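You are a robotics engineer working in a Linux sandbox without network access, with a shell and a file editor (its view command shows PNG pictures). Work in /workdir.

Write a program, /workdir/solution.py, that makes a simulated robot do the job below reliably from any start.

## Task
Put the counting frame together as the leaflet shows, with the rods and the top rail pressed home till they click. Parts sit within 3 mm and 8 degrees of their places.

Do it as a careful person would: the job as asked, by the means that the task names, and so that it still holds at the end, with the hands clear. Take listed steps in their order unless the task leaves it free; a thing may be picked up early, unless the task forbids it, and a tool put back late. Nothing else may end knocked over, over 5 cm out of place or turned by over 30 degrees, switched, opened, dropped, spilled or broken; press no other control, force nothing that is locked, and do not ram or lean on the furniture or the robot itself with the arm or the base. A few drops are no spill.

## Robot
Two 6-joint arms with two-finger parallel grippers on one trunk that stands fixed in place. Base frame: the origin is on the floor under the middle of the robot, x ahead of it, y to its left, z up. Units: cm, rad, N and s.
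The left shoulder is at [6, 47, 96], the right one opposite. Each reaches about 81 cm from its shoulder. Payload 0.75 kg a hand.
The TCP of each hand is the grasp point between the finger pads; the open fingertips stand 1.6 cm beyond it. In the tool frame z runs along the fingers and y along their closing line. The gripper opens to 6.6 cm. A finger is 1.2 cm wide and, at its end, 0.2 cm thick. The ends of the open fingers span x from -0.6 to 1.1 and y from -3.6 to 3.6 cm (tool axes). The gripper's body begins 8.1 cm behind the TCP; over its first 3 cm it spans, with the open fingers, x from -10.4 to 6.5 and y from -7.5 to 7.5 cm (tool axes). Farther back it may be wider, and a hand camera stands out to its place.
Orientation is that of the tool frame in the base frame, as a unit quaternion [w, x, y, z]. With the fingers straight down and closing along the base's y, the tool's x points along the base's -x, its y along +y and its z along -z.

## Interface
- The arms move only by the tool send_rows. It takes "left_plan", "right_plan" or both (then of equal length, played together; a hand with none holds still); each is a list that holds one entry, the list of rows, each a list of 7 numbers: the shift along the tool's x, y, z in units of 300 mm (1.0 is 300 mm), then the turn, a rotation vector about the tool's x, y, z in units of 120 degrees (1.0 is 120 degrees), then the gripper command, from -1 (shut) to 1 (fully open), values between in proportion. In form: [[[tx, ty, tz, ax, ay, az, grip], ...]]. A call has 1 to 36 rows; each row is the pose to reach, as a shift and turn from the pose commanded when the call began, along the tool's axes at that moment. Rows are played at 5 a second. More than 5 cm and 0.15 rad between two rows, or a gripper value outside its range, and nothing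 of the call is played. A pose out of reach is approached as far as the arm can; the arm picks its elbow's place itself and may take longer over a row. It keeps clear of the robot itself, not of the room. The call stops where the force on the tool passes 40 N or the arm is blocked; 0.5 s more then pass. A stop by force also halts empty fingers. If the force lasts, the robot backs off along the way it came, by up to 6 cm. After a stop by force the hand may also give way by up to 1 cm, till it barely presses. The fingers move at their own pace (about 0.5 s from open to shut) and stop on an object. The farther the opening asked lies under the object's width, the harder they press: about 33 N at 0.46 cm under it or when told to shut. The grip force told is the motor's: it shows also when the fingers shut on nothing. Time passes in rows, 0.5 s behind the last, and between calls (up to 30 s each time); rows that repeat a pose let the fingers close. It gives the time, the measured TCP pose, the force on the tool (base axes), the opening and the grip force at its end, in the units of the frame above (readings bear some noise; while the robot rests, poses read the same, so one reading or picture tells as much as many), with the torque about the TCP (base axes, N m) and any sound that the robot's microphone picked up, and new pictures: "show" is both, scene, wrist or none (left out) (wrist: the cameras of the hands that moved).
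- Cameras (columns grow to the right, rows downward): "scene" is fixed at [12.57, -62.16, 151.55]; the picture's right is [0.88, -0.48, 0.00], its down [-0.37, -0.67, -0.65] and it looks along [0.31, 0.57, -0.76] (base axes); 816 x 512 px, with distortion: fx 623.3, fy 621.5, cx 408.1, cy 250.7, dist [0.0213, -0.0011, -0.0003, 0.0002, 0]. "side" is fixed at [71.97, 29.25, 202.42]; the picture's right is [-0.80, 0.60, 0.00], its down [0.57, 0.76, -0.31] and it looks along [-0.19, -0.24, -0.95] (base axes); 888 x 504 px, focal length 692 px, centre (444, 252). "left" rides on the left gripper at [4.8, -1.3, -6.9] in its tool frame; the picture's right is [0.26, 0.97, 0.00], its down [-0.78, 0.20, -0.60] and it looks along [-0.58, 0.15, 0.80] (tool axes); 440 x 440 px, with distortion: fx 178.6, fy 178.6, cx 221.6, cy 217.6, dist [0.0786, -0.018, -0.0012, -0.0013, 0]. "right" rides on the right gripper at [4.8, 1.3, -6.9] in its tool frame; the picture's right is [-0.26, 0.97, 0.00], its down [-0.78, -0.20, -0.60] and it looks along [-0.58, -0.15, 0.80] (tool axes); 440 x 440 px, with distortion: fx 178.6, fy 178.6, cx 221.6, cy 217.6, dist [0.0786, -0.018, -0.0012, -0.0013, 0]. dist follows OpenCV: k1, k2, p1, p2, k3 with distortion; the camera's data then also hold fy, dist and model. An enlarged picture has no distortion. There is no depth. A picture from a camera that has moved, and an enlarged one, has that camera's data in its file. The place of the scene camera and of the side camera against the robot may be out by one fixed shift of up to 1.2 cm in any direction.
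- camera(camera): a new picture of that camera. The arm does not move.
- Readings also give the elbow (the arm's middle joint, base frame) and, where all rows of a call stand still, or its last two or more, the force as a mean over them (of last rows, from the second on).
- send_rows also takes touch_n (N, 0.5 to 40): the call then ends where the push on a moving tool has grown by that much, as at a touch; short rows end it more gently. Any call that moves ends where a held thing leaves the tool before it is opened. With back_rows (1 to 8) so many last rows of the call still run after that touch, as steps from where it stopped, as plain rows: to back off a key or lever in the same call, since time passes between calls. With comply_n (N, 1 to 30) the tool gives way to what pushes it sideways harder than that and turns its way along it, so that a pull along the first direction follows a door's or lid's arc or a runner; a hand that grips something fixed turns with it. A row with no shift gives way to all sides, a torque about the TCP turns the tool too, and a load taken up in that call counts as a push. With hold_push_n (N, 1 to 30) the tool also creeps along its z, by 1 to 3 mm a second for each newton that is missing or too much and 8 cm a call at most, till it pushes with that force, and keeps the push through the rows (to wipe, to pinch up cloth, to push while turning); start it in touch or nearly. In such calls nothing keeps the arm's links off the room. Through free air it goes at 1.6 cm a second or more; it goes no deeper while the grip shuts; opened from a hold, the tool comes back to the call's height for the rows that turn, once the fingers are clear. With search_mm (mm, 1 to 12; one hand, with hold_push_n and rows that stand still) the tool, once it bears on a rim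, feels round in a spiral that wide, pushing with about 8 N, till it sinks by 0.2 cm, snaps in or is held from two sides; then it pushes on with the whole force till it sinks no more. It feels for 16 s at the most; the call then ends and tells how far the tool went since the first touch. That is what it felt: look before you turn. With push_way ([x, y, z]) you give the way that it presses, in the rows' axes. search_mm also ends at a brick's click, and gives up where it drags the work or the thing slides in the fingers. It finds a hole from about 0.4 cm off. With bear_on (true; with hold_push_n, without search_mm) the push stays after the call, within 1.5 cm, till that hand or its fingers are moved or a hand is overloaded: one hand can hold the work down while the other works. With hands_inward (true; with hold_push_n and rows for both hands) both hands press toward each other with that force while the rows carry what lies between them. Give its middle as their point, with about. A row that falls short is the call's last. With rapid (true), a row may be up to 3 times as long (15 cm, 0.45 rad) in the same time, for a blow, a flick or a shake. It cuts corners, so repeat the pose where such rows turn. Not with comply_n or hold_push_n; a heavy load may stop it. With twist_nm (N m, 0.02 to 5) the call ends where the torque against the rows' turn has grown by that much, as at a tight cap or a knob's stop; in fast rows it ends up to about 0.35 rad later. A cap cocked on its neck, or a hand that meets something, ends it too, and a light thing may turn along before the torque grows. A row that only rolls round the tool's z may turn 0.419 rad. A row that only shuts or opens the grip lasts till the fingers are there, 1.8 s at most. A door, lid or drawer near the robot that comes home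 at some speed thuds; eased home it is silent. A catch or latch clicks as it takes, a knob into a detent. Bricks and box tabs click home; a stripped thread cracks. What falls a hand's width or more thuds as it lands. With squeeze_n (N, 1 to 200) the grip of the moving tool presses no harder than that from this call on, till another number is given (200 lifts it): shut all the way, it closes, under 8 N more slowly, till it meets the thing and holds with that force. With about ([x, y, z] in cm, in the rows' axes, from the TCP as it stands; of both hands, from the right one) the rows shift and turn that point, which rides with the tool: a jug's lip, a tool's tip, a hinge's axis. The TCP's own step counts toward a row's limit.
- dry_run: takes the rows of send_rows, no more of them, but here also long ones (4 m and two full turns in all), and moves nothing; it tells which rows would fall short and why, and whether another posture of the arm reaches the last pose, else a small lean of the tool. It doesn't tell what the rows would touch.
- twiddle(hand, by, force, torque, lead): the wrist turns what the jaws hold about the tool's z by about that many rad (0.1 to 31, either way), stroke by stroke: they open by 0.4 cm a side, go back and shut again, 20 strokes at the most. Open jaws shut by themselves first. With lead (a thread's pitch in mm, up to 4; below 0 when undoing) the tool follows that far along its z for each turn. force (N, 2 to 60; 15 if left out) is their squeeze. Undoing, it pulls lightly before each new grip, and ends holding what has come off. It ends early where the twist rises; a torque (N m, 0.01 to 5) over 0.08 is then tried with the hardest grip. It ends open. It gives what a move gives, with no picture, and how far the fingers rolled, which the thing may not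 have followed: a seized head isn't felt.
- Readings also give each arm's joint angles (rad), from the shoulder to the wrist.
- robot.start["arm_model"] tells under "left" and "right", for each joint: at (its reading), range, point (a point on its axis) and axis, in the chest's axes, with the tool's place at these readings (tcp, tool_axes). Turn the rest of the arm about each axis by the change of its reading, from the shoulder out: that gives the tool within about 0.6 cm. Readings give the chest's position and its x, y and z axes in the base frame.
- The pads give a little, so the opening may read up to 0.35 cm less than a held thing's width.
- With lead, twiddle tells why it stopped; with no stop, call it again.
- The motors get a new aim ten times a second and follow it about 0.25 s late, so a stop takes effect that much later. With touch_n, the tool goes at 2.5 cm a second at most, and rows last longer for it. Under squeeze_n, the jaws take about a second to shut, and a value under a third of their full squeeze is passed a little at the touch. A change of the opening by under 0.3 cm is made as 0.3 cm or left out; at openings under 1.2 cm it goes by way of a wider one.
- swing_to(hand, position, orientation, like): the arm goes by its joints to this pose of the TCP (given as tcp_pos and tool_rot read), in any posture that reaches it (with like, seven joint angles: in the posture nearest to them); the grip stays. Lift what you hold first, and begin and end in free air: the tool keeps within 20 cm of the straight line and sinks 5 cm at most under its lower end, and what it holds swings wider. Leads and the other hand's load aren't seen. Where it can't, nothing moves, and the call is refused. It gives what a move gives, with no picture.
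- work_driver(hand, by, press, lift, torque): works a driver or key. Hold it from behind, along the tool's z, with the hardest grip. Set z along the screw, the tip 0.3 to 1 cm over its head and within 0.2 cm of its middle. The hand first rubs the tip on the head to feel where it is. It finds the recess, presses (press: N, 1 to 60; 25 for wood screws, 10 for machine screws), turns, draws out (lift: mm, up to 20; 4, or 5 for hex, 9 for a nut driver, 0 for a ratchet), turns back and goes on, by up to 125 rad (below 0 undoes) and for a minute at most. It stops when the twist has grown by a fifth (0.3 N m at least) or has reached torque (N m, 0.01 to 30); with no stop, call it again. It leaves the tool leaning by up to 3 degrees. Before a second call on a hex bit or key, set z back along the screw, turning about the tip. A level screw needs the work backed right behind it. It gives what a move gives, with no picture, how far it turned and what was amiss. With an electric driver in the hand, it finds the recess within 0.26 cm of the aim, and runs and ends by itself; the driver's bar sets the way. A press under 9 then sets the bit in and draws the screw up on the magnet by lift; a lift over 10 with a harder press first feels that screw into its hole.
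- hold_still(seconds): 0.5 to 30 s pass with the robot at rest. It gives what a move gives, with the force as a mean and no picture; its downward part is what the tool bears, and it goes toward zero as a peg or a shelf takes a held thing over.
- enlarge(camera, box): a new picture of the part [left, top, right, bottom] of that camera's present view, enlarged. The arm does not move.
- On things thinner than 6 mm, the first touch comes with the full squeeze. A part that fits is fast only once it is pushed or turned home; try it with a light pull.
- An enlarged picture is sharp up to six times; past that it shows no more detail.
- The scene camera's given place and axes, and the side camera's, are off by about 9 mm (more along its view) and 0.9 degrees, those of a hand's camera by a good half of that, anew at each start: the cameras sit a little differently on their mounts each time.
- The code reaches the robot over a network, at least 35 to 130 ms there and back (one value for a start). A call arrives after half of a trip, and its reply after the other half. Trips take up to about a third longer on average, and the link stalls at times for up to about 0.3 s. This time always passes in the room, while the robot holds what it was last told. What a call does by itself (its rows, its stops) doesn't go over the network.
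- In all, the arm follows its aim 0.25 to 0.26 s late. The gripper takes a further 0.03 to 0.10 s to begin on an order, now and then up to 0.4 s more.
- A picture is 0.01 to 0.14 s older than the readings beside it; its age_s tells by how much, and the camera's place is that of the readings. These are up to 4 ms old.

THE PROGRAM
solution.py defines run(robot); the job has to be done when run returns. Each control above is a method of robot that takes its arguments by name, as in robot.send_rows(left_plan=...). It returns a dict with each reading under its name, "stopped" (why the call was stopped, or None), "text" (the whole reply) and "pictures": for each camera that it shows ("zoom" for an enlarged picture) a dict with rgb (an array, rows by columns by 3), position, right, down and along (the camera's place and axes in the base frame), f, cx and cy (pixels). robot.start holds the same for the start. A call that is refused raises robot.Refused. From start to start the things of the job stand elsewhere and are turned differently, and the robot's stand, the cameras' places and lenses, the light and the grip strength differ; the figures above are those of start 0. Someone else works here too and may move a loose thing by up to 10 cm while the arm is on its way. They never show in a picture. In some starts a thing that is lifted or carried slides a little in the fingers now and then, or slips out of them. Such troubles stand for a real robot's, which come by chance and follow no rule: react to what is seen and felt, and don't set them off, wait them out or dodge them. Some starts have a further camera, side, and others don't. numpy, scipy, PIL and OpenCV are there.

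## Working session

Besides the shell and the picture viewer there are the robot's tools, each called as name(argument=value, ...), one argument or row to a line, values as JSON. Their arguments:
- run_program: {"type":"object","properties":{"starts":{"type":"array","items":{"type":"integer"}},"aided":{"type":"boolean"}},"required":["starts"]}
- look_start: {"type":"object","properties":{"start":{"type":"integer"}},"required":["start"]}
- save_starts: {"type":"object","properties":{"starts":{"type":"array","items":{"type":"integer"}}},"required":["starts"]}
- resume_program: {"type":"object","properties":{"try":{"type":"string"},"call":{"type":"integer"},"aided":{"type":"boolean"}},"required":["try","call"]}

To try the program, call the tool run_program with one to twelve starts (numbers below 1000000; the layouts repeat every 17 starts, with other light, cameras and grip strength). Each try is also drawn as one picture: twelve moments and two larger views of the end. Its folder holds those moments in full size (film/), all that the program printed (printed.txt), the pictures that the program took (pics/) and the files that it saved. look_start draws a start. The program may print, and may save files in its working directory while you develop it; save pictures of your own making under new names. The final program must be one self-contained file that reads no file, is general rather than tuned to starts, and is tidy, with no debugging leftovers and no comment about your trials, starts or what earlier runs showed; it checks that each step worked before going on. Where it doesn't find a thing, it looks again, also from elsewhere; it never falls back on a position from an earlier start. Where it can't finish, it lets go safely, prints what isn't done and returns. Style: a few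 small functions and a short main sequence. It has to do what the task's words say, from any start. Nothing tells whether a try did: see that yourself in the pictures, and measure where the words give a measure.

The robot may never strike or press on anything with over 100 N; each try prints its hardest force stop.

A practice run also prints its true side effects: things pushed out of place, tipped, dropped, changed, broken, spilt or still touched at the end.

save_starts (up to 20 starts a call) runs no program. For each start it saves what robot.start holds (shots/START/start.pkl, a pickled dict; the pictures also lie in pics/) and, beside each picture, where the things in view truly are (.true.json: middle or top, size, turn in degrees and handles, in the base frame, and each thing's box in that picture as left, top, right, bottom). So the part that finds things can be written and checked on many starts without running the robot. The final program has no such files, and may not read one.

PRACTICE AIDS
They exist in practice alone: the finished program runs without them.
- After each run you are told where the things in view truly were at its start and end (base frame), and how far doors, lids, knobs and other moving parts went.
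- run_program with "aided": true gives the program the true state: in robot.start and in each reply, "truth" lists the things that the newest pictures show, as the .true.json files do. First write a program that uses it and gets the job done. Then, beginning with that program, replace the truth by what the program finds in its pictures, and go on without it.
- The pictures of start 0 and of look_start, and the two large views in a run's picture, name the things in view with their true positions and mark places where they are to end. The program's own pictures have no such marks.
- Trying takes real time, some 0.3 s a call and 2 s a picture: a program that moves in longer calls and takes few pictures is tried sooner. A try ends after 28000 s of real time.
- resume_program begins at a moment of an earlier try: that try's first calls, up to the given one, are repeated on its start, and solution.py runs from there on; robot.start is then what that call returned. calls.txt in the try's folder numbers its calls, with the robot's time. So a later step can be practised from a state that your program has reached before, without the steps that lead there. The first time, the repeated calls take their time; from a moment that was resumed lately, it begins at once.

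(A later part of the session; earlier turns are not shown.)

```bash
cd /workdir/my; cat p1_geo.py p3_arm.py p4_motion.py
```

```text
"""Assembles the counting frame: three rods, four layers of beads, the beam, three red beads and the top rail.

The hand cameras find the parts by fitting their edges; the same fit calibrates the arms. Lengths are in cm.
"""
from functools import lru_cache
from itertools import combinations, product

import cv2
import numpy as np
from scipy.optimize import least_squares
from scipy.spatial import ConvexHull
from scipy.spatial.transform import Rotation

UP = np.array([0.0, 0.0, 1.0])


class Missed(Exception):
    """A step went wrong; it may be tried again."""


# ---------------------------------------------------------------- geometry

def pose(place=(0, 0, 0), turn=(0, 0, 0)):
    """A 4x4 pose from a place and a rotation vector or matrix."""
    out = np.eye(4)
    out[:3, :3] = cv2.Rodrigues(np.array(turn, float))[0] if np.ndim(turn) == 1 else turn
    out[:3, 3] = place
    return out


def twist(frame):
    """The shift and the rotation vector of a pose."""
    return np.concatenate([frame[:3, 3], cv2.Rodrigues(np.ascontiguousarray(frame[:3, :3]))[0].ravel()])


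def apply(frame, points):
    return np.asarray(points, float) @ frame[:3, :3].T + frame[:3, 3]


def levelled(frame):
    return pose(frame[:3, 3], UP * np.arctan2(frame[1, 0], frame[0, 0]))


def unit(v):
    return v / (norm(v, axis=-1, keepdims=True) + 1e-12)


inverse, norm = np.linalg.inv, np.linalg.norm


class Solid:
    """A convex body: its face planes, and points along its edges with the two faces that meet there."""

    def __init__(self, corners, spacing=0.4):
        self.corners = np.array(corners, float)
        hull = ConvexHull(self.corners)
        self.planes = np.unique(hull.equations.round(5), axis=0)
        self.middle = (self.corners.min(0) + self.corners.max(0)) / 2
        self.radius = norm(self.corners - self.middle, axis=1).max()
        rows = []
        for i, k in np.ndindex(hull.neighbors.shape):
            one, other = hull.equations[[i, hull.neighbors[i, k]], :3]
            if hull.neighbors[i, k] > i and one @ other < 0.9999:
                a, b = self.corners[np.delete(hull.simplices[i], k)]
                count = max(1, round(norm(b - a) / spacing))
                rows += [[a + (b - a) * (s + 0.5) / count, unit(b - a), one, other] for s in range(count)]
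        self.edges = np.array(rows)

    def distance(self, points):
        return (points @ self.planes[:, :3].T + self.planes[:, 3]).max(-1)

    def hides(self, eye, points, margin):
        """Which of the points the body, grown by the margin, hides from the eye."""
        height = self.planes[:, :3] @ eye + self.planes[:, 3] - margin
        rate = (points - eye) @ self.planes[:, :3].T
        cut = -height / np.where(abs(rate) < 1e-9, 1e-9, rate)
        enter = np.where(rate <= -1e-9, cut, 0).max(1)
        leave = np.where(rate > -1e-9, cut, 1).min(1)
        return np.maximum(enter, 0) < np.minimum(leave, 1)


def box(x, y, z, spacing=0.4):
    return Solid(list(product(x, y, z)), spacing)


def ring(count):
    angles = np.arange(count) * 2 * np.pi / count
    return np.c_[np.cos(angles), np.sin(angles), np.zeros(count)]


def lathe(profile, x=0.0, sides=16):
    """A body of revolution about an upright axis, from (radius, height) pairs."""
    return Solid(np.concatenate([ring(sides) * radius + [x, 0, z] for radius, z in profile]))


def rim(x, z, radius, facing=1):
    """Edge points round a hole in a level face."""
    out = ring(14)
    return np.stack([[x, 0, z] + radius * out, np.cross(UP, out), -out, facing * UP + 0 * out], 1)


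class Thing:
    """Convex bodies and holes of one colour, with a pose, and perhaps a base on which it rides and its seat there."""

    def __init__(self, name, colour, solids, holes=(), frame=np.eye(4)):
        self.name, self.colour, self.solids, self.pose = name, colour, list(solids), frame
        self.base, self.seat = None, None
        self.holes = np.concatenate([np.zeros((0, 4, 3)), *holes])
        self.edges = np.concatenate([solid.edges for solid in self.solids])

    @property
    def place(self):
        return self.pose[:3, 3]

    @property
    def points(self):
        return apply(self.pose, self.edges[:, 0])

    def distance(self, points):
        """How near the nearest of the points comes; 3 stands for anything farther."""
        points = apply(inverse(self.pose), points)
        near = [(solid, points[norm(points - solid.middle, axis=1) < solid.radius + 3]) for solid in self.solids]
        return min(solid.distance(close).min(initial=3.0) for solid, close in near)

    def outline(self, eye, fine):
        """The edge points that face the eye: place, tangent, way out, and whether the colour changes there."""
        front = np.einsum("nij,nj->ni", self.edges[:, 2:], eye - self.edges[:, 0]) > 0
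        border = front[:, 0] != front[:, 1]
        shown = border | front.all(1) & ((self.edges[:, 2] * self.edges[:, 3]).sum(1) < (0.87 if fine else 0.6))
        edges = self.edges[shown]
        holes = self.holes[(self.holes[:, 3] * unit(eye - self.holes[:, 0])).sum(1) > 0.25]
        return (np.r_[edges[:, 0], holes[:, 0]], np.r_[edges[:, 1], holes[:, 1]],
                np.r_[unit(edges[:, 2] + edges[:, 3]), holes[:, 2]], np.r_[border[shown], [True] * len(holes)] > 0)

    def hides(self, eye, points, margin):
        back = inverse(self.pose)
        eye, points = apply(back, eye), apply(back, points)
        rays = unit(points - eye)
        hidden = np.zeros(len(points), bool)
        for solid in self.solids:
            way = solid.middle - eye
            near = way @ way - (rays @ way) ** 2 < (solid.radius + 0.5) ** 2
            if near.any():
                hidden[near] |= solid.hides(eye, points[near], margin)
        return hidden


def move(group, frame):
    """Gives the first of some things a new pose; the others ride along."""
    motion = frame @ inverse(group[0].pose)
    for thing in group:
        thing.pose = motion @ thing.pose


# ---------------------------------------------------------------- the parts

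PITCH, SPAN, ROD, BEAD = 4.2, 7.8, 16.0, 1.9
SOCKET, BASE, SHOULDER, CROWN, PIN = 1.0, 2.4, 11.55, 16.2, 17.3
BEADS, BARS = {"yellow": 11, "green": 1, "red": 3}, ("beam", "rail")


def peg(radius, tip, low, high, x=0.0):
    return lathe([(tip, low), (radius, low + 0.42), (radius, high - 0.42), (tip, high)], x)


# Colour, bodies and holes. Beads are centred on their middle, the rest on their underside.
SHAPES = {
    "stand": ("brown", [box((-10, 10), (-4.2, 4.2), (0.15, BASE))]
              + [box((x - 0.88, x + 0.88), (-1.28, 1.28), (2, SHOULDER)) for x in (-SPAN, SPAN)]
              + [peg(0.495, 0.22, 10.8, PIN, x) for x in (-SPAN, SPAN)], [rim(k * PITCH, BASE, 0.4) for k in (-1, 0, 1)]),
    "holder": ("wood", [box((-6, 6), (-2.4, 2.4), (0.15, 3.07))], []),
    "beam": ("white", [box((-8.7, 8.7), (-1.3, 1.3), (0, 1.2))],
             [rim(x, z, radius, up) for z, up in ((0, -1), (1.2, 1))
              for x, radius in ((-SPAN, 0.51), (-PITCH, 0.43), (0, 0.43), (PITCH, 0.43), (SPAN, 0.51))]),
    "rail": ("brown", [box((-8.7, 8.7), (-1.3, 1.3), (0, 1.9))], []),
    "rod": ("wood", [peg(0.405, 0.18, 0, ROD)], []),
    "bead": (None, [lathe([(0.957, -0.95), (1.82, -0.406), (1.82, 0.406), (0.957, 0.95)], sides=28)],
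             [rim(0, up * 0.86, 0.44, up) for up in (-1, 1)])}


def part(name, frame, colour=None):
    return Thing(name, colour or SHAPES[name][0], *SHAPES[name][1:], frame)


# ---------------------------------------------------------------- the arms

# Sections through a finger from its tip back: z, then (x, x, y) of its inner and of its outer face.
FINGER = [(1.6, (-0.18, 0.83, 0.03), (-0.18, 0.83, 0.2)), (-1.9, (-1.46, 2.0, 0.39), (-0.9, 1.38, 2.11)),
          (-5.5, (-2.8, 2.9, 0.75), (-2.0, 2.0, 2.9))]


@lru_cache(None)
def hand_solids(width):
    """The gripper in the tool's axes, opened to a width: the fingers' tips, their roots, then the rest."""
    fingers = [Solid([[x, side * (width / 2 + face[2]), z] for z, *faces in FINGER[k:k + 2] for face in faces for x in face[:2]])
               for k in (0, 1) for side in (-1, 1)]
    blocks = [((-2.4, 2.4), (-width / 2 - 2.7, width / 2 + 2.7), (-7.3, -5.5)), ((-1.8, 1.8), (-7.6, 7.6), (-9.8, -7.3)),
              ((-3.9, 3.1), (-3, 3), (-23, -7.3)), ((-11.4, -3), (-2.4, 2.4), (-13.6, -9.4)), ((3, 6.4), (-2.2, 2.2), (-9, -7.2))]
    return fingers + [box(*block, spacing=0.8) for block in blocks]


JOINTS = [0, 1, 3, 4, 5, 6]


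class Kinematics:
    """An arm's chain of joints, with the errors of its six readings and of its camera's mount."""

    def __init__(self, start, side):
        model, chest = start["arm_model"][side], pose(start["chest position"], np.array(start["chest axes"]).T)
        self.side, self.errors, self.white = side, np.zeros(12), np.full(3, 140.0)
        self.zero, self.limits = np.array(model["at"])[JOINTS], np.array(model["range"])[JOINTS]
        self.pivots = apply(chest, model["point"])[JOINTS]
        self.axes = unit(np.array(model["axis"]) @ chest[:3, :3].T)[JOINTS]
        self.tip = chest @ pose(model["tcp"], Rotation.from_matrix(np.array(model["tool_axes"]).T).as_matrix())
        self.held = None
        self.read(start)
        self.mount = inverse(self.chain(self.q)[0]) @ camera_pose(start["pictures"][side])

    def read(self, reply):
        turn = Rotation.from_quat(np.roll(reply[self.side + "_tool_rot"], -1)).as_matrix()
        self.q = self.joints(pose(reply[self.side + "_tcp_pos"], turn), np.array(reply[self.side + "_joint angles"])[JOINTS])
        self.width, self.force = reply[self.side + "_grip_width"], np.array(reply[self.side + "_wrist_force"])

    def chain(self, q):
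        """The tool's pose, and the joints' places and axes, at these angles."""
        frame, pivots, axes = np.eye(4), [], []
        for pivot, axis, angle in zip(self.pivots, self.axes, q - self.zero):
            pivots.append(frame[:3, :3] @ pivot + frame[:3, 3])
            axes.append(frame[:3, :3] @ axis)
            turn = pose(turn=axis * angle)
            turn[:3, 3] = pivot - turn[:3, :3] @ pivot
            frame = frame @ turn
        return frame @ self.tip, np.array(pivots), np.array(axes)

    def joints(self, target, q):
        """The angles near q that give a pose, or None."""
        for _ in range(40):
            tool, pivots, axes = self.chain(q)
            miss = np.r_[target[:3, 3] - tool[:3, 3], Rotation.from_matrix(target[:3, :3] @ tool[:3, :3].T).as_rotvec() * 20]
            if norm(miss) < 2e-3:
                return q
            slopes = np.c_[np.cross(axes, tool[:3, 3] - pivots), axes * 20]
            step = np.linalg.solve(slopes @ slopes.T + 1e-3 * np.eye(6), slopes @ miss)
            q = q + step * min(1, 0.4 / abs(step).max())
        return None

    def tool(self, q=None):
        """Where the tool truly is at these readings."""
        return self.chain((self.q if q is None else q) + self.errors[:6])[0]


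REACH = 59.9
STIFFNESS = np.array([400, 250, 400, 40, 110, 40]) * 100.0


class Arm(Kinematics):
    """Moves an arm so that the tool truly follows a path, in spite of its joints' friction."""

    def __init__(self, robot, side):
        super().__init__(robot.start, side)
        self.robot, self.aim, self.goal, self.heading, self.trim = robot, self.q, self.q, np.ones(6), 0.0
        self.opening, self.in_hand, self.clicks, self.adrift = 6.6, np.eye(4), 0, True

    def lag(self, q, heading):
        """How far the joints trail their command when they move one way or the other."""
        reach = norm((self.chain(q)[1][4] - self.pivots[1])[:2])
        return np.where(heading > 0, [0.003, -0.003, 0.001, 0.004, 0.003, 0.003],
                        [-0.003, -0.012 - 0.0007 * reach, -0.016, -0.004, -0.005, -0.003])

    def solve(self, target, q=None):
        """The readings near q at which the tool truly has this pose, or None."""
        angles = self.joints(target, (self.q if q is None else q) + self.errors[:6])
        return None if angles is None else angles - self.errors[:6]

    def posture(self, target):
        """The readings for a pose with the elbow up and the wrist bent the usual way, or None."""
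        if self.stretch(target) > REACH or (q := self.solve(target, self.zero)) is None:
            return None
        if np.sin(q[4]) < 0:
            q = self.solve(target, q * [1, 1, 1, 1, -1, 1] + [0, 0, 0, np.pi, 0, np.pi])
        return None if q is None else (q + np.pi) % (2 * np.pi) - np.pi

    def stretch(self, target):
        """How far the wrist is from the shoulder."""
        return norm(apply(target, [0, 0, -20]) - self.pivots[1])

    def leeway(self, q):
        """How far the joints are from their limits."""
        return (np.ptp(self.limits, axis=1) / 2 - abs(q - self.limits.mean(1))).min()

    def allows(self, q):
        return q is not None and self.leeway(q) > 0.04

    def fix_aim(self):
        """Commands the present pose outright, since rows only count from the last command."""
        frame = self.chain(self.q + self.lag(self.q, -np.ones(6)) * [0, 1, 1, 0, 0, 0])[0]
        reply = self.robot.swing_to(hand=self.side, position=frame[:3, 3].tolist(), like=np.insert(self.q, 2, 0).tolist(),
                                    orientation=np.roll(Rotation.from_matrix(frame[:3, :3]).as_quat(), 1).tolist())
        self.heading, self.adrift = -np.ones(6), False
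        self.arrive(reply, self.joints(frame, self.q), self.q)

    def row_count(self, one, other):
        """How many rows it takes from some angles to others."""
        step = twist(inverse(self.chain(one)[0]) @ self.chain(other)[0])
        return max(norm(step[:3]) / 4.4, norm(step[3:]) / 0.135, abs(other - one).max() / 0.25)

    def swing(self, goal):
        """Moves all joints evenly to these angles."""
        if self.adrift:
            self.fix_aim()
        way, self.trim = np.linspace(self.goal, goal, 11), 0.0
        self.follow(np.linspace(self.goal, goal, int(12 * max(map(self.row_count, way, way[1:]))) + 2)[1:])

    def arrive(self, reply, aim, goal):
        """Takes in a move's reply."""
        self.read(reply)
        self.aim, self.goal = aim, goal
        self.clicks += "snap" in reply.get("heard", "")
        if reply["stopped"]:
            self.aim, self.goal, self.trim, self.adrift = self.q, self.q, 0.0, True
            raise Missed("the %s arm stopped: %s" % (self.side, reply["stopped"]))

    def follow(self, goals):
        """Leads the joints through these angles; where one turns back, its slack is taken up first."""
        aims = [self.aim]
        for last, goal in zip([self.goal, *goals], goals):
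            turning = (goal - last) * self.heading < -3e-4
            self.heading = np.where(turning, -self.heading, self.heading)
            lag = self.lag(goal, self.heading) + self.trim
            for aim in [last + lag] * int(turning[1:3].any()) + [goal + lag]:
                aims += list(np.linspace(aims[-1], aim, int(self.row_count(aims[-1], aim)) + 2)[1:])
        for k in range(1, len(aims), 36):
            self.send(aims[k:k + 36], goals[-1])

    def send(self, aims, goal):
        back = inverse(self.chain(self.aim)[0])
        steps = np.array([twist(back @ self.chain(aim)[0]) for aim in aims])
        rows = np.c_[steps[:, :3] / 30, steps[:, 3:] / np.radians(120), np.full(len(steps), self.opening / 3.3 - 1)]
        self.arrive(self.robot.send_rows(**{self.side + "_plan": [rows.tolist()]}), aims[-1], goal)

    def line(self, target, step):
        """The joints' angles along a straight line to a pose."""
        start, goals = self.tool(self.goal), [self.goal]
        change = twist(inverse(start) @ target)
        for share in np.linspace(0, 1, int(max(norm(change[:3]) / step, norm(change[3:]) / 0.06)) + 2)[1:]:
            goals.append(self.solve(start @ pose(*np.split(change * share, 2)), goals[-1]))
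            if goals[-1] is None:
                raise Missed("a move is out of the %s arm's reach" % self.side)
        return goals[1:]

    def slide(self, target, step=1.5):
        self.follow(self.line(target, step))

    def grip(self, opening):
        if opening != self.opening:
            self.opening = opening
            self.follow([self.goal] * 2)

    def come_down(self, target, point, within, way=UP):
        """Comes down on a pose, the same way each time, till a point that rides with the tool is truly in place."""
        for _ in range(5):
            goals = self.line(pose(way) @ target, 1.5)
            goal = self.line(target, 50)[-1]
            start = goals[-1] - 0.008 * np.sign(goal - goals[-1])
            self.follow([*goals, start, start, *np.linspace(start, goal, 5)[1:]])
            miss = apply(self.tool(), point) - apply(target, point)
            note("come_down", miss)  # dev
            if norm(miss[:2]) < within and abs(miss[2]) < 0.15:
                break
            self.trim = self.trim + 0.7 * (goal - self.q)

    def give(self, point):
        """How far the joints give per newton when the tool bears down on a point that rides with it."""
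        tool, pivots, axes = self.chain(self.goal)
        return np.cross(axes, apply(tool, point) - pivots) @ -UP / STIFFNESS

    def look(self):
        return View(self.robot.camera(camera=self.side)["pictures"][self.side], self)

    def look_closely(self, view, points):
        """An enlarged view of the part of a view in which these points lie."""
        pixels, size = view.pixels(points), view.rgb.shape[0]
        half = np.clip(np.ptp(pixels, axis=0).max() / 2 + 12, 40, size / 2)
        middle = np.clip((pixels.min(0) + pixels.max(0)) / 2, half, size - half)
        part = np.r_[middle - half, middle + half].astype(int).tolist()
        return View(self.robot.enlarge(camera=self.side, box=part)["pictures"]["zoom"], self, True)


def facing(place, azimuth, pitch, roll=0.0):
    """A tool pose: the fingers point down and, by the pitch, towards the azimuth; the camera is under them."""
    turn = Rotation.from_euler("ZYZ", [azimuth, 180 - pitch, roll], degrees=True)
    return pose(place, turn.as_matrix())


def withdrawn(tool, up, back):
    """A tool pose, raised and drawn back against the way that the fingers point."""
    return pose(UP * up - back * unit(tool[:3, 2] * [1, 1, 0])) @ tool


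SURVEY = {"right": [((27, -32, 102), 10, -12, 0), ((37, -40, 104), -10, 18, 25), ((35, -16, 102), 25, 3, -30),
                    ((38, -8, 101), 10, 35, 0), ((28, -10, 101), 65, -8, 20), ((40, -18, 100), 70, 28, -15),
                    ((36, -28, 99), -25, 35, -10)],
          "left": [((27, 20, 102), -10, -12, 0), ((37, 26, 104), 10, 18, -25), ((34, 12, 102), -25, 3, 30),
                   ((38, 2, 101), -10, 35, 0), ((27, 7, 101), -65, -5, -20), ((40, 12, 100), -70, 28, 15),
                   ((36, 18, 99), 25, 35, 10)]}
PARK = {"right": ((22, -42, 107), 0, 0), "left": ((22, 42, 107), 0, 0)}
```

```bash
cd /workdir/my; cat p5_find.py p6_bench.py
```

```text
# ---------------------------------------------------------------- finding things

CELL = 1 / 3
GRID = np.stack(np.meshgrid(np.arange(12, 82, CELL), np.arange(-68, 42, CELL), indexing="ij"), -1)


def overhead(view, height):
    """The picture as seen from above on a level plane, and where it shows that plane well."""
    points = np.dstack([GRID, np.full(GRID.shape[:2], height)])
    seen = unit(view.eye - points)[..., 2] > 0.45
    seen[seen] = view.shows(points[seen])
    return view.colours(view.pixels(points)), seen


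def table_grey(views, height):
    """The colour in which a camera shows the table."""
    samples = np.concatenate([rgb[seen] for rgb, seen in (overhead(view, height) for view in views)])
    samples = samples[(np.ptp(samples, axis=1) < 0.17 * samples.max(1)) & (samples.min(1) > 0.4)]
    return np.median(samples, 0) * views[0].arm.white


def smooth(image, inside):
    return cv2.filter2D(image.astype(np.float32), -1, inside / inside.sum(), borderType=cv2.BORDER_CONSTANT)


def peaks(score, least, apart):
    """The cells of the local maxima of a score, best first."""
    cells = np.argwhere((score > least) & (score >= cv2.dilate(score, np.ones((apart, apart)))))
    return sorted(map(tuple, cells), key=lambda cell: -score[cell])


def spot_beads(view, table):
    """The beads that lie on the table in a view."""
    rgb, seen = overhead(view, table + 1.1)
    radius = norm(np.mgrid[-10:11, -10:11] * CELL, axis=0)
    found = []
    for colour in BEADS:
        like = likeness(rgb, colour) * seen
        score = smooth(like, (radius > 0.5) & (radius < 1.6)) - smooth(like, (radius > 2.5) & (radius < 3.2))
        for cell in peaks(score, 0.4, 9):
            bead = part("bead", pose([*GRID[cell], table + BEAD / 2]), colour)
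            match = locate([bead], [view], (0.5, 0.5, 0.2), 0, reaches=(4, 2, 2))
            if match > 0.22 and all(norm(bead.place - other.place) > 2 for other in found):
                found.append(bead)
    return found


def agreeing(pairs, places, owners):
    """Those pairs of sightings that agree on the shift between their two views."""
    kept = []
    for both in np.unique(owners[pairs], axis=0):
        near = pairs[(owners[pairs] == both).all(1)]
        shifts = places[near[:, 0]] - places[near[:, 1]]
        agree = norm(shifts[:, None] - shifts, axis=2) < 1.3
        kept += list(near[agree[agree.sum(1).argmax()]]) * int(agree.sum(1).max() > 2)
    return np.array(kept)


ERROR_SPREAD = np.array([0.01, 0.01, 0.01, 0.035, 0.035, 0.035, 0.4, 0.4, 0.4, 0.008, 0.008, 0.008])


def set_errors(views, errors):
    """Gives the two arms these errors, in units of their spread."""
    for view in views:
        view.arm.errors = errors[:12] * ERROR_SPREAD if view.arm.side == "left" else errors[12:24] * ERROR_SPREAD
        view.update()


def calibrate_on_beads(views, table):
    """Sets the arms' errors so that all views agree on where the beads lie; gives the table's height."""
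    sightings = [(k, bead) for k, view in enumerate(views) for bead in spot_beads(view, table)]
    owners = np.array([k for k, _ in sightings])
    rays = np.array([apply(views[k].back, bead.place) for k, bead in sightings])

    def places(unknowns):
        set_errors(views, unknowns)
        frames = np.array([view.pose for view in views])[owners]
        eyes, ways = frames[:, :3, 3], np.einsum("nij,nj->ni", frames[:, :3, :3], rays)
        return eyes + ways * (table + 2 * unknowns[24] + BEAD / 2 - eyes[:, 2:]) / ways[:, 2:]

    def misses(unknowns, pairs):
        return np.r_[np.diff(places(unknowns)[pairs], axis=1).ravel() / 0.3, unknowns * 0.3]

    unknowns = np.zeros(25)
    for gate, across in ((8, False), (8, True), (3, True), (1, True)):
        seen = places(unknowns)
        pairs = np.array([(i, j) for (i, (one, bead)), (j, (other, twin)) in combinations(enumerate(sightings), 2)
                          if one != other and bead.colour == twin.colour and norm(seen[i] - seen[j]) < gate
                          and (across or views[one].arm is views[other].arm)])
        pairs = pairs if gate < 8 else agreeing(pairs, seen, owners)
        unknowns = least_squares(misses, unknowns, args=(pairs,), loss="cauchy" if across else "soft_l1", max_nfev=25).x
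    places(unknowns)
    return table + 2 * unknowns[24]


def find_beads(views, table):
    """The beads that the views show, those seen most often first."""
    sightings = [bead for view in views for bead in spot_beads(view, table)]
    groups = [[other for other in sightings if other.colour == bead.colour and norm(other.place - bead.place) < 0.8]
              for bead in sightings]
    found = []
    for group in sorted(groups, key=len, reverse=True):
        bead = part("bead", pose([*np.mean([b.place[:2] for b in group], 0), table + BEAD / 2]), group[0].colour)
        if all(norm(bead.place - other.place) > 3 for other in found):
            found.append(bead)
    return found


def likely_places(name, views, table):
    """Poses for a block in which its top has the right colour and its surroundings don't, the likeliest first."""
    colour, solids, _ = SHAPES[name]
    length, width, height = solids[0].corners.max(0)
    layers = [overhead(view, table + height) for view in views]
    like = sum(likeness(rgb, colour) * seen for rgb, seen in layers) / (sum(seen for _, seen in layers) + 0.1)
    size = int((norm([length, width]) + 2) / CELL)
    x, y = np.mgrid[-size:size + 1, -size:size + 1] * CELL
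    angles, scores = np.radians(np.arange(0, 180, 4)), []
    for angle in angles:
        out = np.maximum(abs(x * np.cos(angle) + y * np.sin(angle)) - length, abs(y * np.cos(angle) - x * np.sin(angle)) - width)
        scores.append(smooth(like, out < 0) - smooth(like, (out > 0.3) & (out < 1.6)))
    scores = np.array(scores)
    return [pose([*GRID[cell], table], UP * angles[scores[:, cell[0], cell[1]].argmax()]) for cell in peaks(scores.max(0), 0.1, 13)]


def find_block(name, views, table, others, known):
    """The block of this kind whose edges fit the views best, with its match; it is sought first where it was known."""
    tries = [(0, None)]
    for frame in [levelled(thing.pose) for thing in known if thing.name == name] + likely_places(name, views, table)[:16]:
        block = part(name, pose([*frame[:2, 3], table], frame[:3, :3]))
        if max(match for match, _ in tries) < 0.35 and all(thing.distance(block.points) > -0.5 for thing in others):
            tries.append((locate([block], views, (1, 1, 0), (0, 0, 0.06), others, (12, 12, 6, 3, 2)), block))
            note("   try", name, frame[:2, 3], tries[-1][0], block.place)  # dev
    return max(tries, key=lambda pair: pair[0])


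def refine(views, things, table):
    """Fits the arms' errors, the table's height and the things that stand on it together; gives that height."""
    arms = {view.arm.side: view.arm for view in views}
    errors = np.concatenate([arms[side].errors / ERROR_SPREAD for side in ("left", "right")])
    guesses = [thing.pose for thing in things]

    def arrange(unknowns):
        set_errors(views, errors + unknowns[:24])
        for thing, guess, (x, y, turn) in zip(things, guesses, unknowns[25:].reshape(-1, 3)):
            thing.pose = guess @ pose([x, y, unknowns[24]], UP * 0.03 * turn * (thing.name != "bead"))

    pairs = [(view, thing) for view in views for thing in (view.tips, *things)]
    fit(pairs, arrange, 25 + 3 * len(things), things, (6, 3, 2))
    return table + things[0].place[2] - guesses[0][2, 3]


def grey_round(beads, views):
    """The colour in which a camera shows the table round the beads."""
    points = np.concatenate([bead.place + ring(12) * 3.2 - UP * 0.8 for bead in beads])
    samples = np.concatenate([view.colours(view.pixels(points)[None])[0, view.shows(points)] for view in views])
    return np.median(samples[np.ptp(samples, axis=1) < 0.2 * samples.max(1)], 0) * views[0].arm.white


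def bare_table(views, table, front):
    """The cells behind a front line in which some view shows plain table."""
    bare = np.zeros(GRID.shape[:2], bool)
    for view in views:
        rgb, seen = overhead(view, table + 0.15)
        red, green, blue = cv2.split(np.log(cv2.GaussianBlur(rgb, (0, 0), 0.8) + 0.03))
        rough = cv2.morphologyEx(green, cv2.MORPH_GRADIENT, np.ones((3, 3)))
        bare |= seen & (abs(red - green) < 0.033) & (abs(green - blue) < 0.05) & (green > -0.9) & (rough < 0.15)
    return (depth_in(bare) > 0.4) & (GRID[..., 0] > front)


def depth_in(cells):
    return cv2.distanceTransform(cells.astype(np.uint8), cv2.DIST_L2, 5) * CELL


def footprints(things):
    cells = np.zeros(GRID.shape[:2], np.uint8)
    for thing in things:
        corners = np.round((thing.points[:, :2] - GRID[0, 0]) / CELL).astype(np.int32)
        cv2.fillConvexPoly(cells, cv2.convexHull(corners[:, ::-1].copy()), 1)
    return cells > 0


def largest(cells):
    _, labels, stats, _ = cv2.connectedComponentsWithStats(cells.astype(np.uint8))
    return labels == 1 + stats[1:, cv2.CC_STAT_AREA].argmax()


class Scenery:
    """Whatever else hides the table, taken to be tall unless it is small."""

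    def __init__(self, bare, table, things):
        free = largest(depth_in(~bare & (depth_in(~footprints(things)) > 1.5)) < 1.1)
        top = cv2.convexHull(np.argwhere(free & bare)[:, ::-1].astype(np.int32))
        top = cv2.fillConvexPoly(np.zeros(bare.shape, np.uint8), top, 1)
        self.room = depth_in(free & (top > 0)) - 1
        blocked = (depth_in(np.maximum.accumulate(top)) > 2.5) & ~free
        _, labels, stats, _ = cv2.connectedComponentsWithStats(blocked.astype(np.uint8))
        tall = blocked & (stats[labels, cv2.CC_STAT_AREA] * CELL ** 2 > 30)
        self.layers = [(depth_in(~blocked), np.full(bare.shape, table + 2.5)), (depth_in(~tall), table + 14.5 + 1.2 * depth_in(tall))]

    def distance(self, points):
        cells = tuple(np.clip(np.round((points[:, :2] - GRID[0, 0]) / CELL).astype(int), 0, np.array(self.room.shape) - 1).T)
        return min(np.maximum(beside[cells] - 0.6, points[:, 2] - top[cells]).min() for beside, top in self.layers)


# ---------------------------------------------------------------- the bench

FOREARM = [box((-2.6, 2.6), (-3, 3), (-20, 0), 1.5)]
TRUNK = box((-30, 18.4), (-62, 62), (76.8, 83.4), 50)
STOPS = [(0, 0), (6, 0), (1, 8), (13, 0), (8, 8), (20, 3), (16, 14)]


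class Bench:
    """What stands on the table, and moves that keep clear of it."""

    def __init__(self, robot):
        self.arms = [Arm(robot, side) for side in ("right", "left")]
        self.table, self.things, self.bare, self.scenery = 73.0, [], False, None
        self.active, self.rounds = self.arms[0], 0

    @property
    def stand(self):
        return self.things[0]

    @property
    def clicks(self):
        return sum(arm.clicks for arm in self.arms)

    def loose(self, name, colour=None):
        return [thing for thing in self.things if thing.name == name and thing.seat is None and colour in (None, thing.colour)]

    def group(self, base):
        return [base] + [thing for thing in self.things if thing.base is base]

    def clearance(self, arm, q, width, load=None, ignore=None):
        """How far the hand, the forearm and a load (a thing and its pose in the tool's axes) keep from all else."""
        tool, pivots, axes = arm.chain(q + arm.errors[:6])
        ahead = unit(pivots[4] - pivots[3])
        movers = [Thing("hand", None, hand_solids(round(width, 1)), frame=tool),
                  Thing("forearm", None, FOREARM, frame=pose(pivots[4], np.c_[np.cross(axes[4], ahead), axes[4], ahead]))]
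        if load:
            movers.append(Thing("load", None, load[0].solids, frame=tool @ load[1]))
        points = np.concatenate([mover.points for mover in movers])
        least = min(3.0, points[:, 2].min() - self.table + 0.9, TRUNK.distance(points).min(),
                    self.scenery.distance(points) if self.scenery else 3.0)
        for thing in self.things:
            if thing is not ignore and thing is not arm.held and (gap := thing.distance(points)) < 3:
                least = min(least, gap, *(mover.distance(thing.points) for mover in movers))
        return least

    def swing_room(self, arm, start, end):
        """The least clearance along a swing, with credit near its ends, where the hand is meant to be close."""
        load = arm.held and (arm.held, arm.in_hand)
        first, last = (q + arm.lag(q, end - start) * share for q, share in ((start, 0), (end, 1)))
        count = int(abs(end - start) @ [50, 50, 35, 8, 20, 8] / 3) + 2
        least = 3.0
        for share in np.linspace(0, 1, count)[1:]:
            aim = first + (last - first) * share
            q = np.clip(start, aim - arm.lag(aim, np.ones(6)), aim - arm.lag(aim, -np.ones(6)))
            least = min(least, self.clearance(arm, q, arm.width, load) + max(0, 1 - min(share, 1 - share) * count / 3))
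            if least < 0:
                break
        return least

    def travel(self, arm, goal):
        """Swings an arm to these angles by the shortest clear way; the other arm waits aside."""
        if not arm.allows(goal):
            raise Missed("a pose is out of the %s arm's reach" % arm.side)
        if self.active is not arm:
            self.park()
        self.active = arm
        stops = [[arm.solve(tool, q) for tool in (withdrawn(arm.tool(q), *stop) for stop in STOPS) if arm.stretch(tool) < REACH]
                 for q in (arm.q, goal)]
        stops = [[q for q in options if arm.allows(q)] for options in stops]
        room = lru_cache(None)(lambda one, other: self.swing_room(arm, np.array(one), np.array(other)))
        best = 0.3, None
        for i, j in sorted(product(range(len(stops[0])), range(len(stops[1]))), key=lambda pair: sum(pair) + 2 * all(pair)):
            route = [arm.q, *[stops[0][i]] * (i > 0), *[stops[1][j]] * (j > 0), goal]
            least = min(room(tuple(one), tuple(other)) for one, other in zip(route, route[1:]))
            if least > best[0]:
                best = least, route
            if least > 1.6:
                break
        if best[1] is None:
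            raise Missed("the %s arm has no clear way" % arm.side)
        for q in best[1][1:]:
            arm.swing(q)

    def park(self):
        self.travel(self.active, self.active.posture(facing(*PARK[self.active.side])))

    def look_round(self):
        """Views of the table through both hands' cameras, from somewhat other places each time."""
        views, change = [], (0, 1, -1)[self.rounds % 3]
        self.rounds += 1
        for arm in sorted(self.arms, key=lambda arm: arm is self.active):
            for place, azimuth, pitch, roll in SURVEY[arm.side]:
                goal = arm.posture(facing(place + np.array([-abs(change), 2 * change, abs(change)]), azimuth, pitch + 4 * change, roll))
                if arm.allows(goal) and self.clearance(arm, goal, 6.6) > 2:
                    self.travel(arm, goal)
                    if not arm.held:
                        arm.grip(6.6)
                    views.append(arm.look())
        return views

    def find_parts(self, views, least=0.25):
        """Finds the stand, on which what is built rides along, and the loose things on the table."""
        known = self.things
        match, stand = find_block("stand", views, self.table, [], known)
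        note("FOUND stand", match)  # dev
        if match < least:
            raise Missed("the stand can't be found")
        kept = [thing for thing in self.things if thing.seat is not None or thing is self.active.held]
        self.things = [stand, *kept]
        for thing in kept:
            if thing.seat is not None:
                thing.base, thing.pose = stand, stand.pose @ thing.seat
        for name in ("holder", "beam", "rail"):
            if all(thing.name != name for thing in kept):
                match, block = find_block(name, views, self.table, self.things, known)
                note("FOUND", name, match, block and block.place)  # dev
                self.things += [block] * int(match > least + 0.08)
        beads = [(locate([bead], views, (0.3, 0.3, 0), 0, self.things, (3, 2)), bead) for bead in find_beads(views, self.table)
                 if all(thing.distance(bead.points) > -0.4 for thing in self.things)]
        note("FOUND beads", *["%s%.2f" % (b.colour[0], m) for m, b in beads])  # dev
        for colour, count in BEADS.items():
            found = [bead for match, bead in sorted(beads, key=lambda pair: -pair[0]) if bead.colour == colour and match > 0.25]
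            self.things += found[:count - sum(thing.colour == colour for thing in kept)]

    def find_rods(self, views):
        for holder, k in product(self.loose("holder"), (-1, 0, 1)):
            mouth = holder.pose @ pose([k * 4.25, 0, 2])
            rod = part("rod", mouth @ pose(UP * (14.63 - ROD)))
            match = locate([rod], views, (0.1, 0.1, 0.1), (0.04, 0.04, 0), self.things, (6, 3, 2), mouth)
            note("FOUND rod", match)  # dev
            if match > 0.15:
                rod.base = holder
                self.things.append(rod)

    def calibrate(self, views):
        """Finds the arms' errors, the table's height and its colour in each camera."""
        own = {arm: [view for view in views if view.arm is arm] for arm in self.arms}
        for arm in self.arms:
            arm.white = table_grey(own[arm], self.table)
        self.table = calibrate_on_beads(views, self.table)
        beads = find_beads(views, self.table)
        for arm in self.arms:
            arm.white = grey_round(beads, own[arm])
        for least in (0.15, 0.2, 0.25):
            self.find_parts(views, least)
            self.table = refine(views, self.things, self.table)

    def survey(self):
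        """Looks round and finds everything anew."""
        views = self.look_round()
        (self.find_parts if self.scenery else self.calibrate)(views)
        self.find_rods(views)
        self.bare = self.bare | bare_table(views, self.table, min(thing.place[0] for thing in self.things if thing is not self.active.held))
        self.scenery = Scenery(self.bare, self.table, self.things)
```

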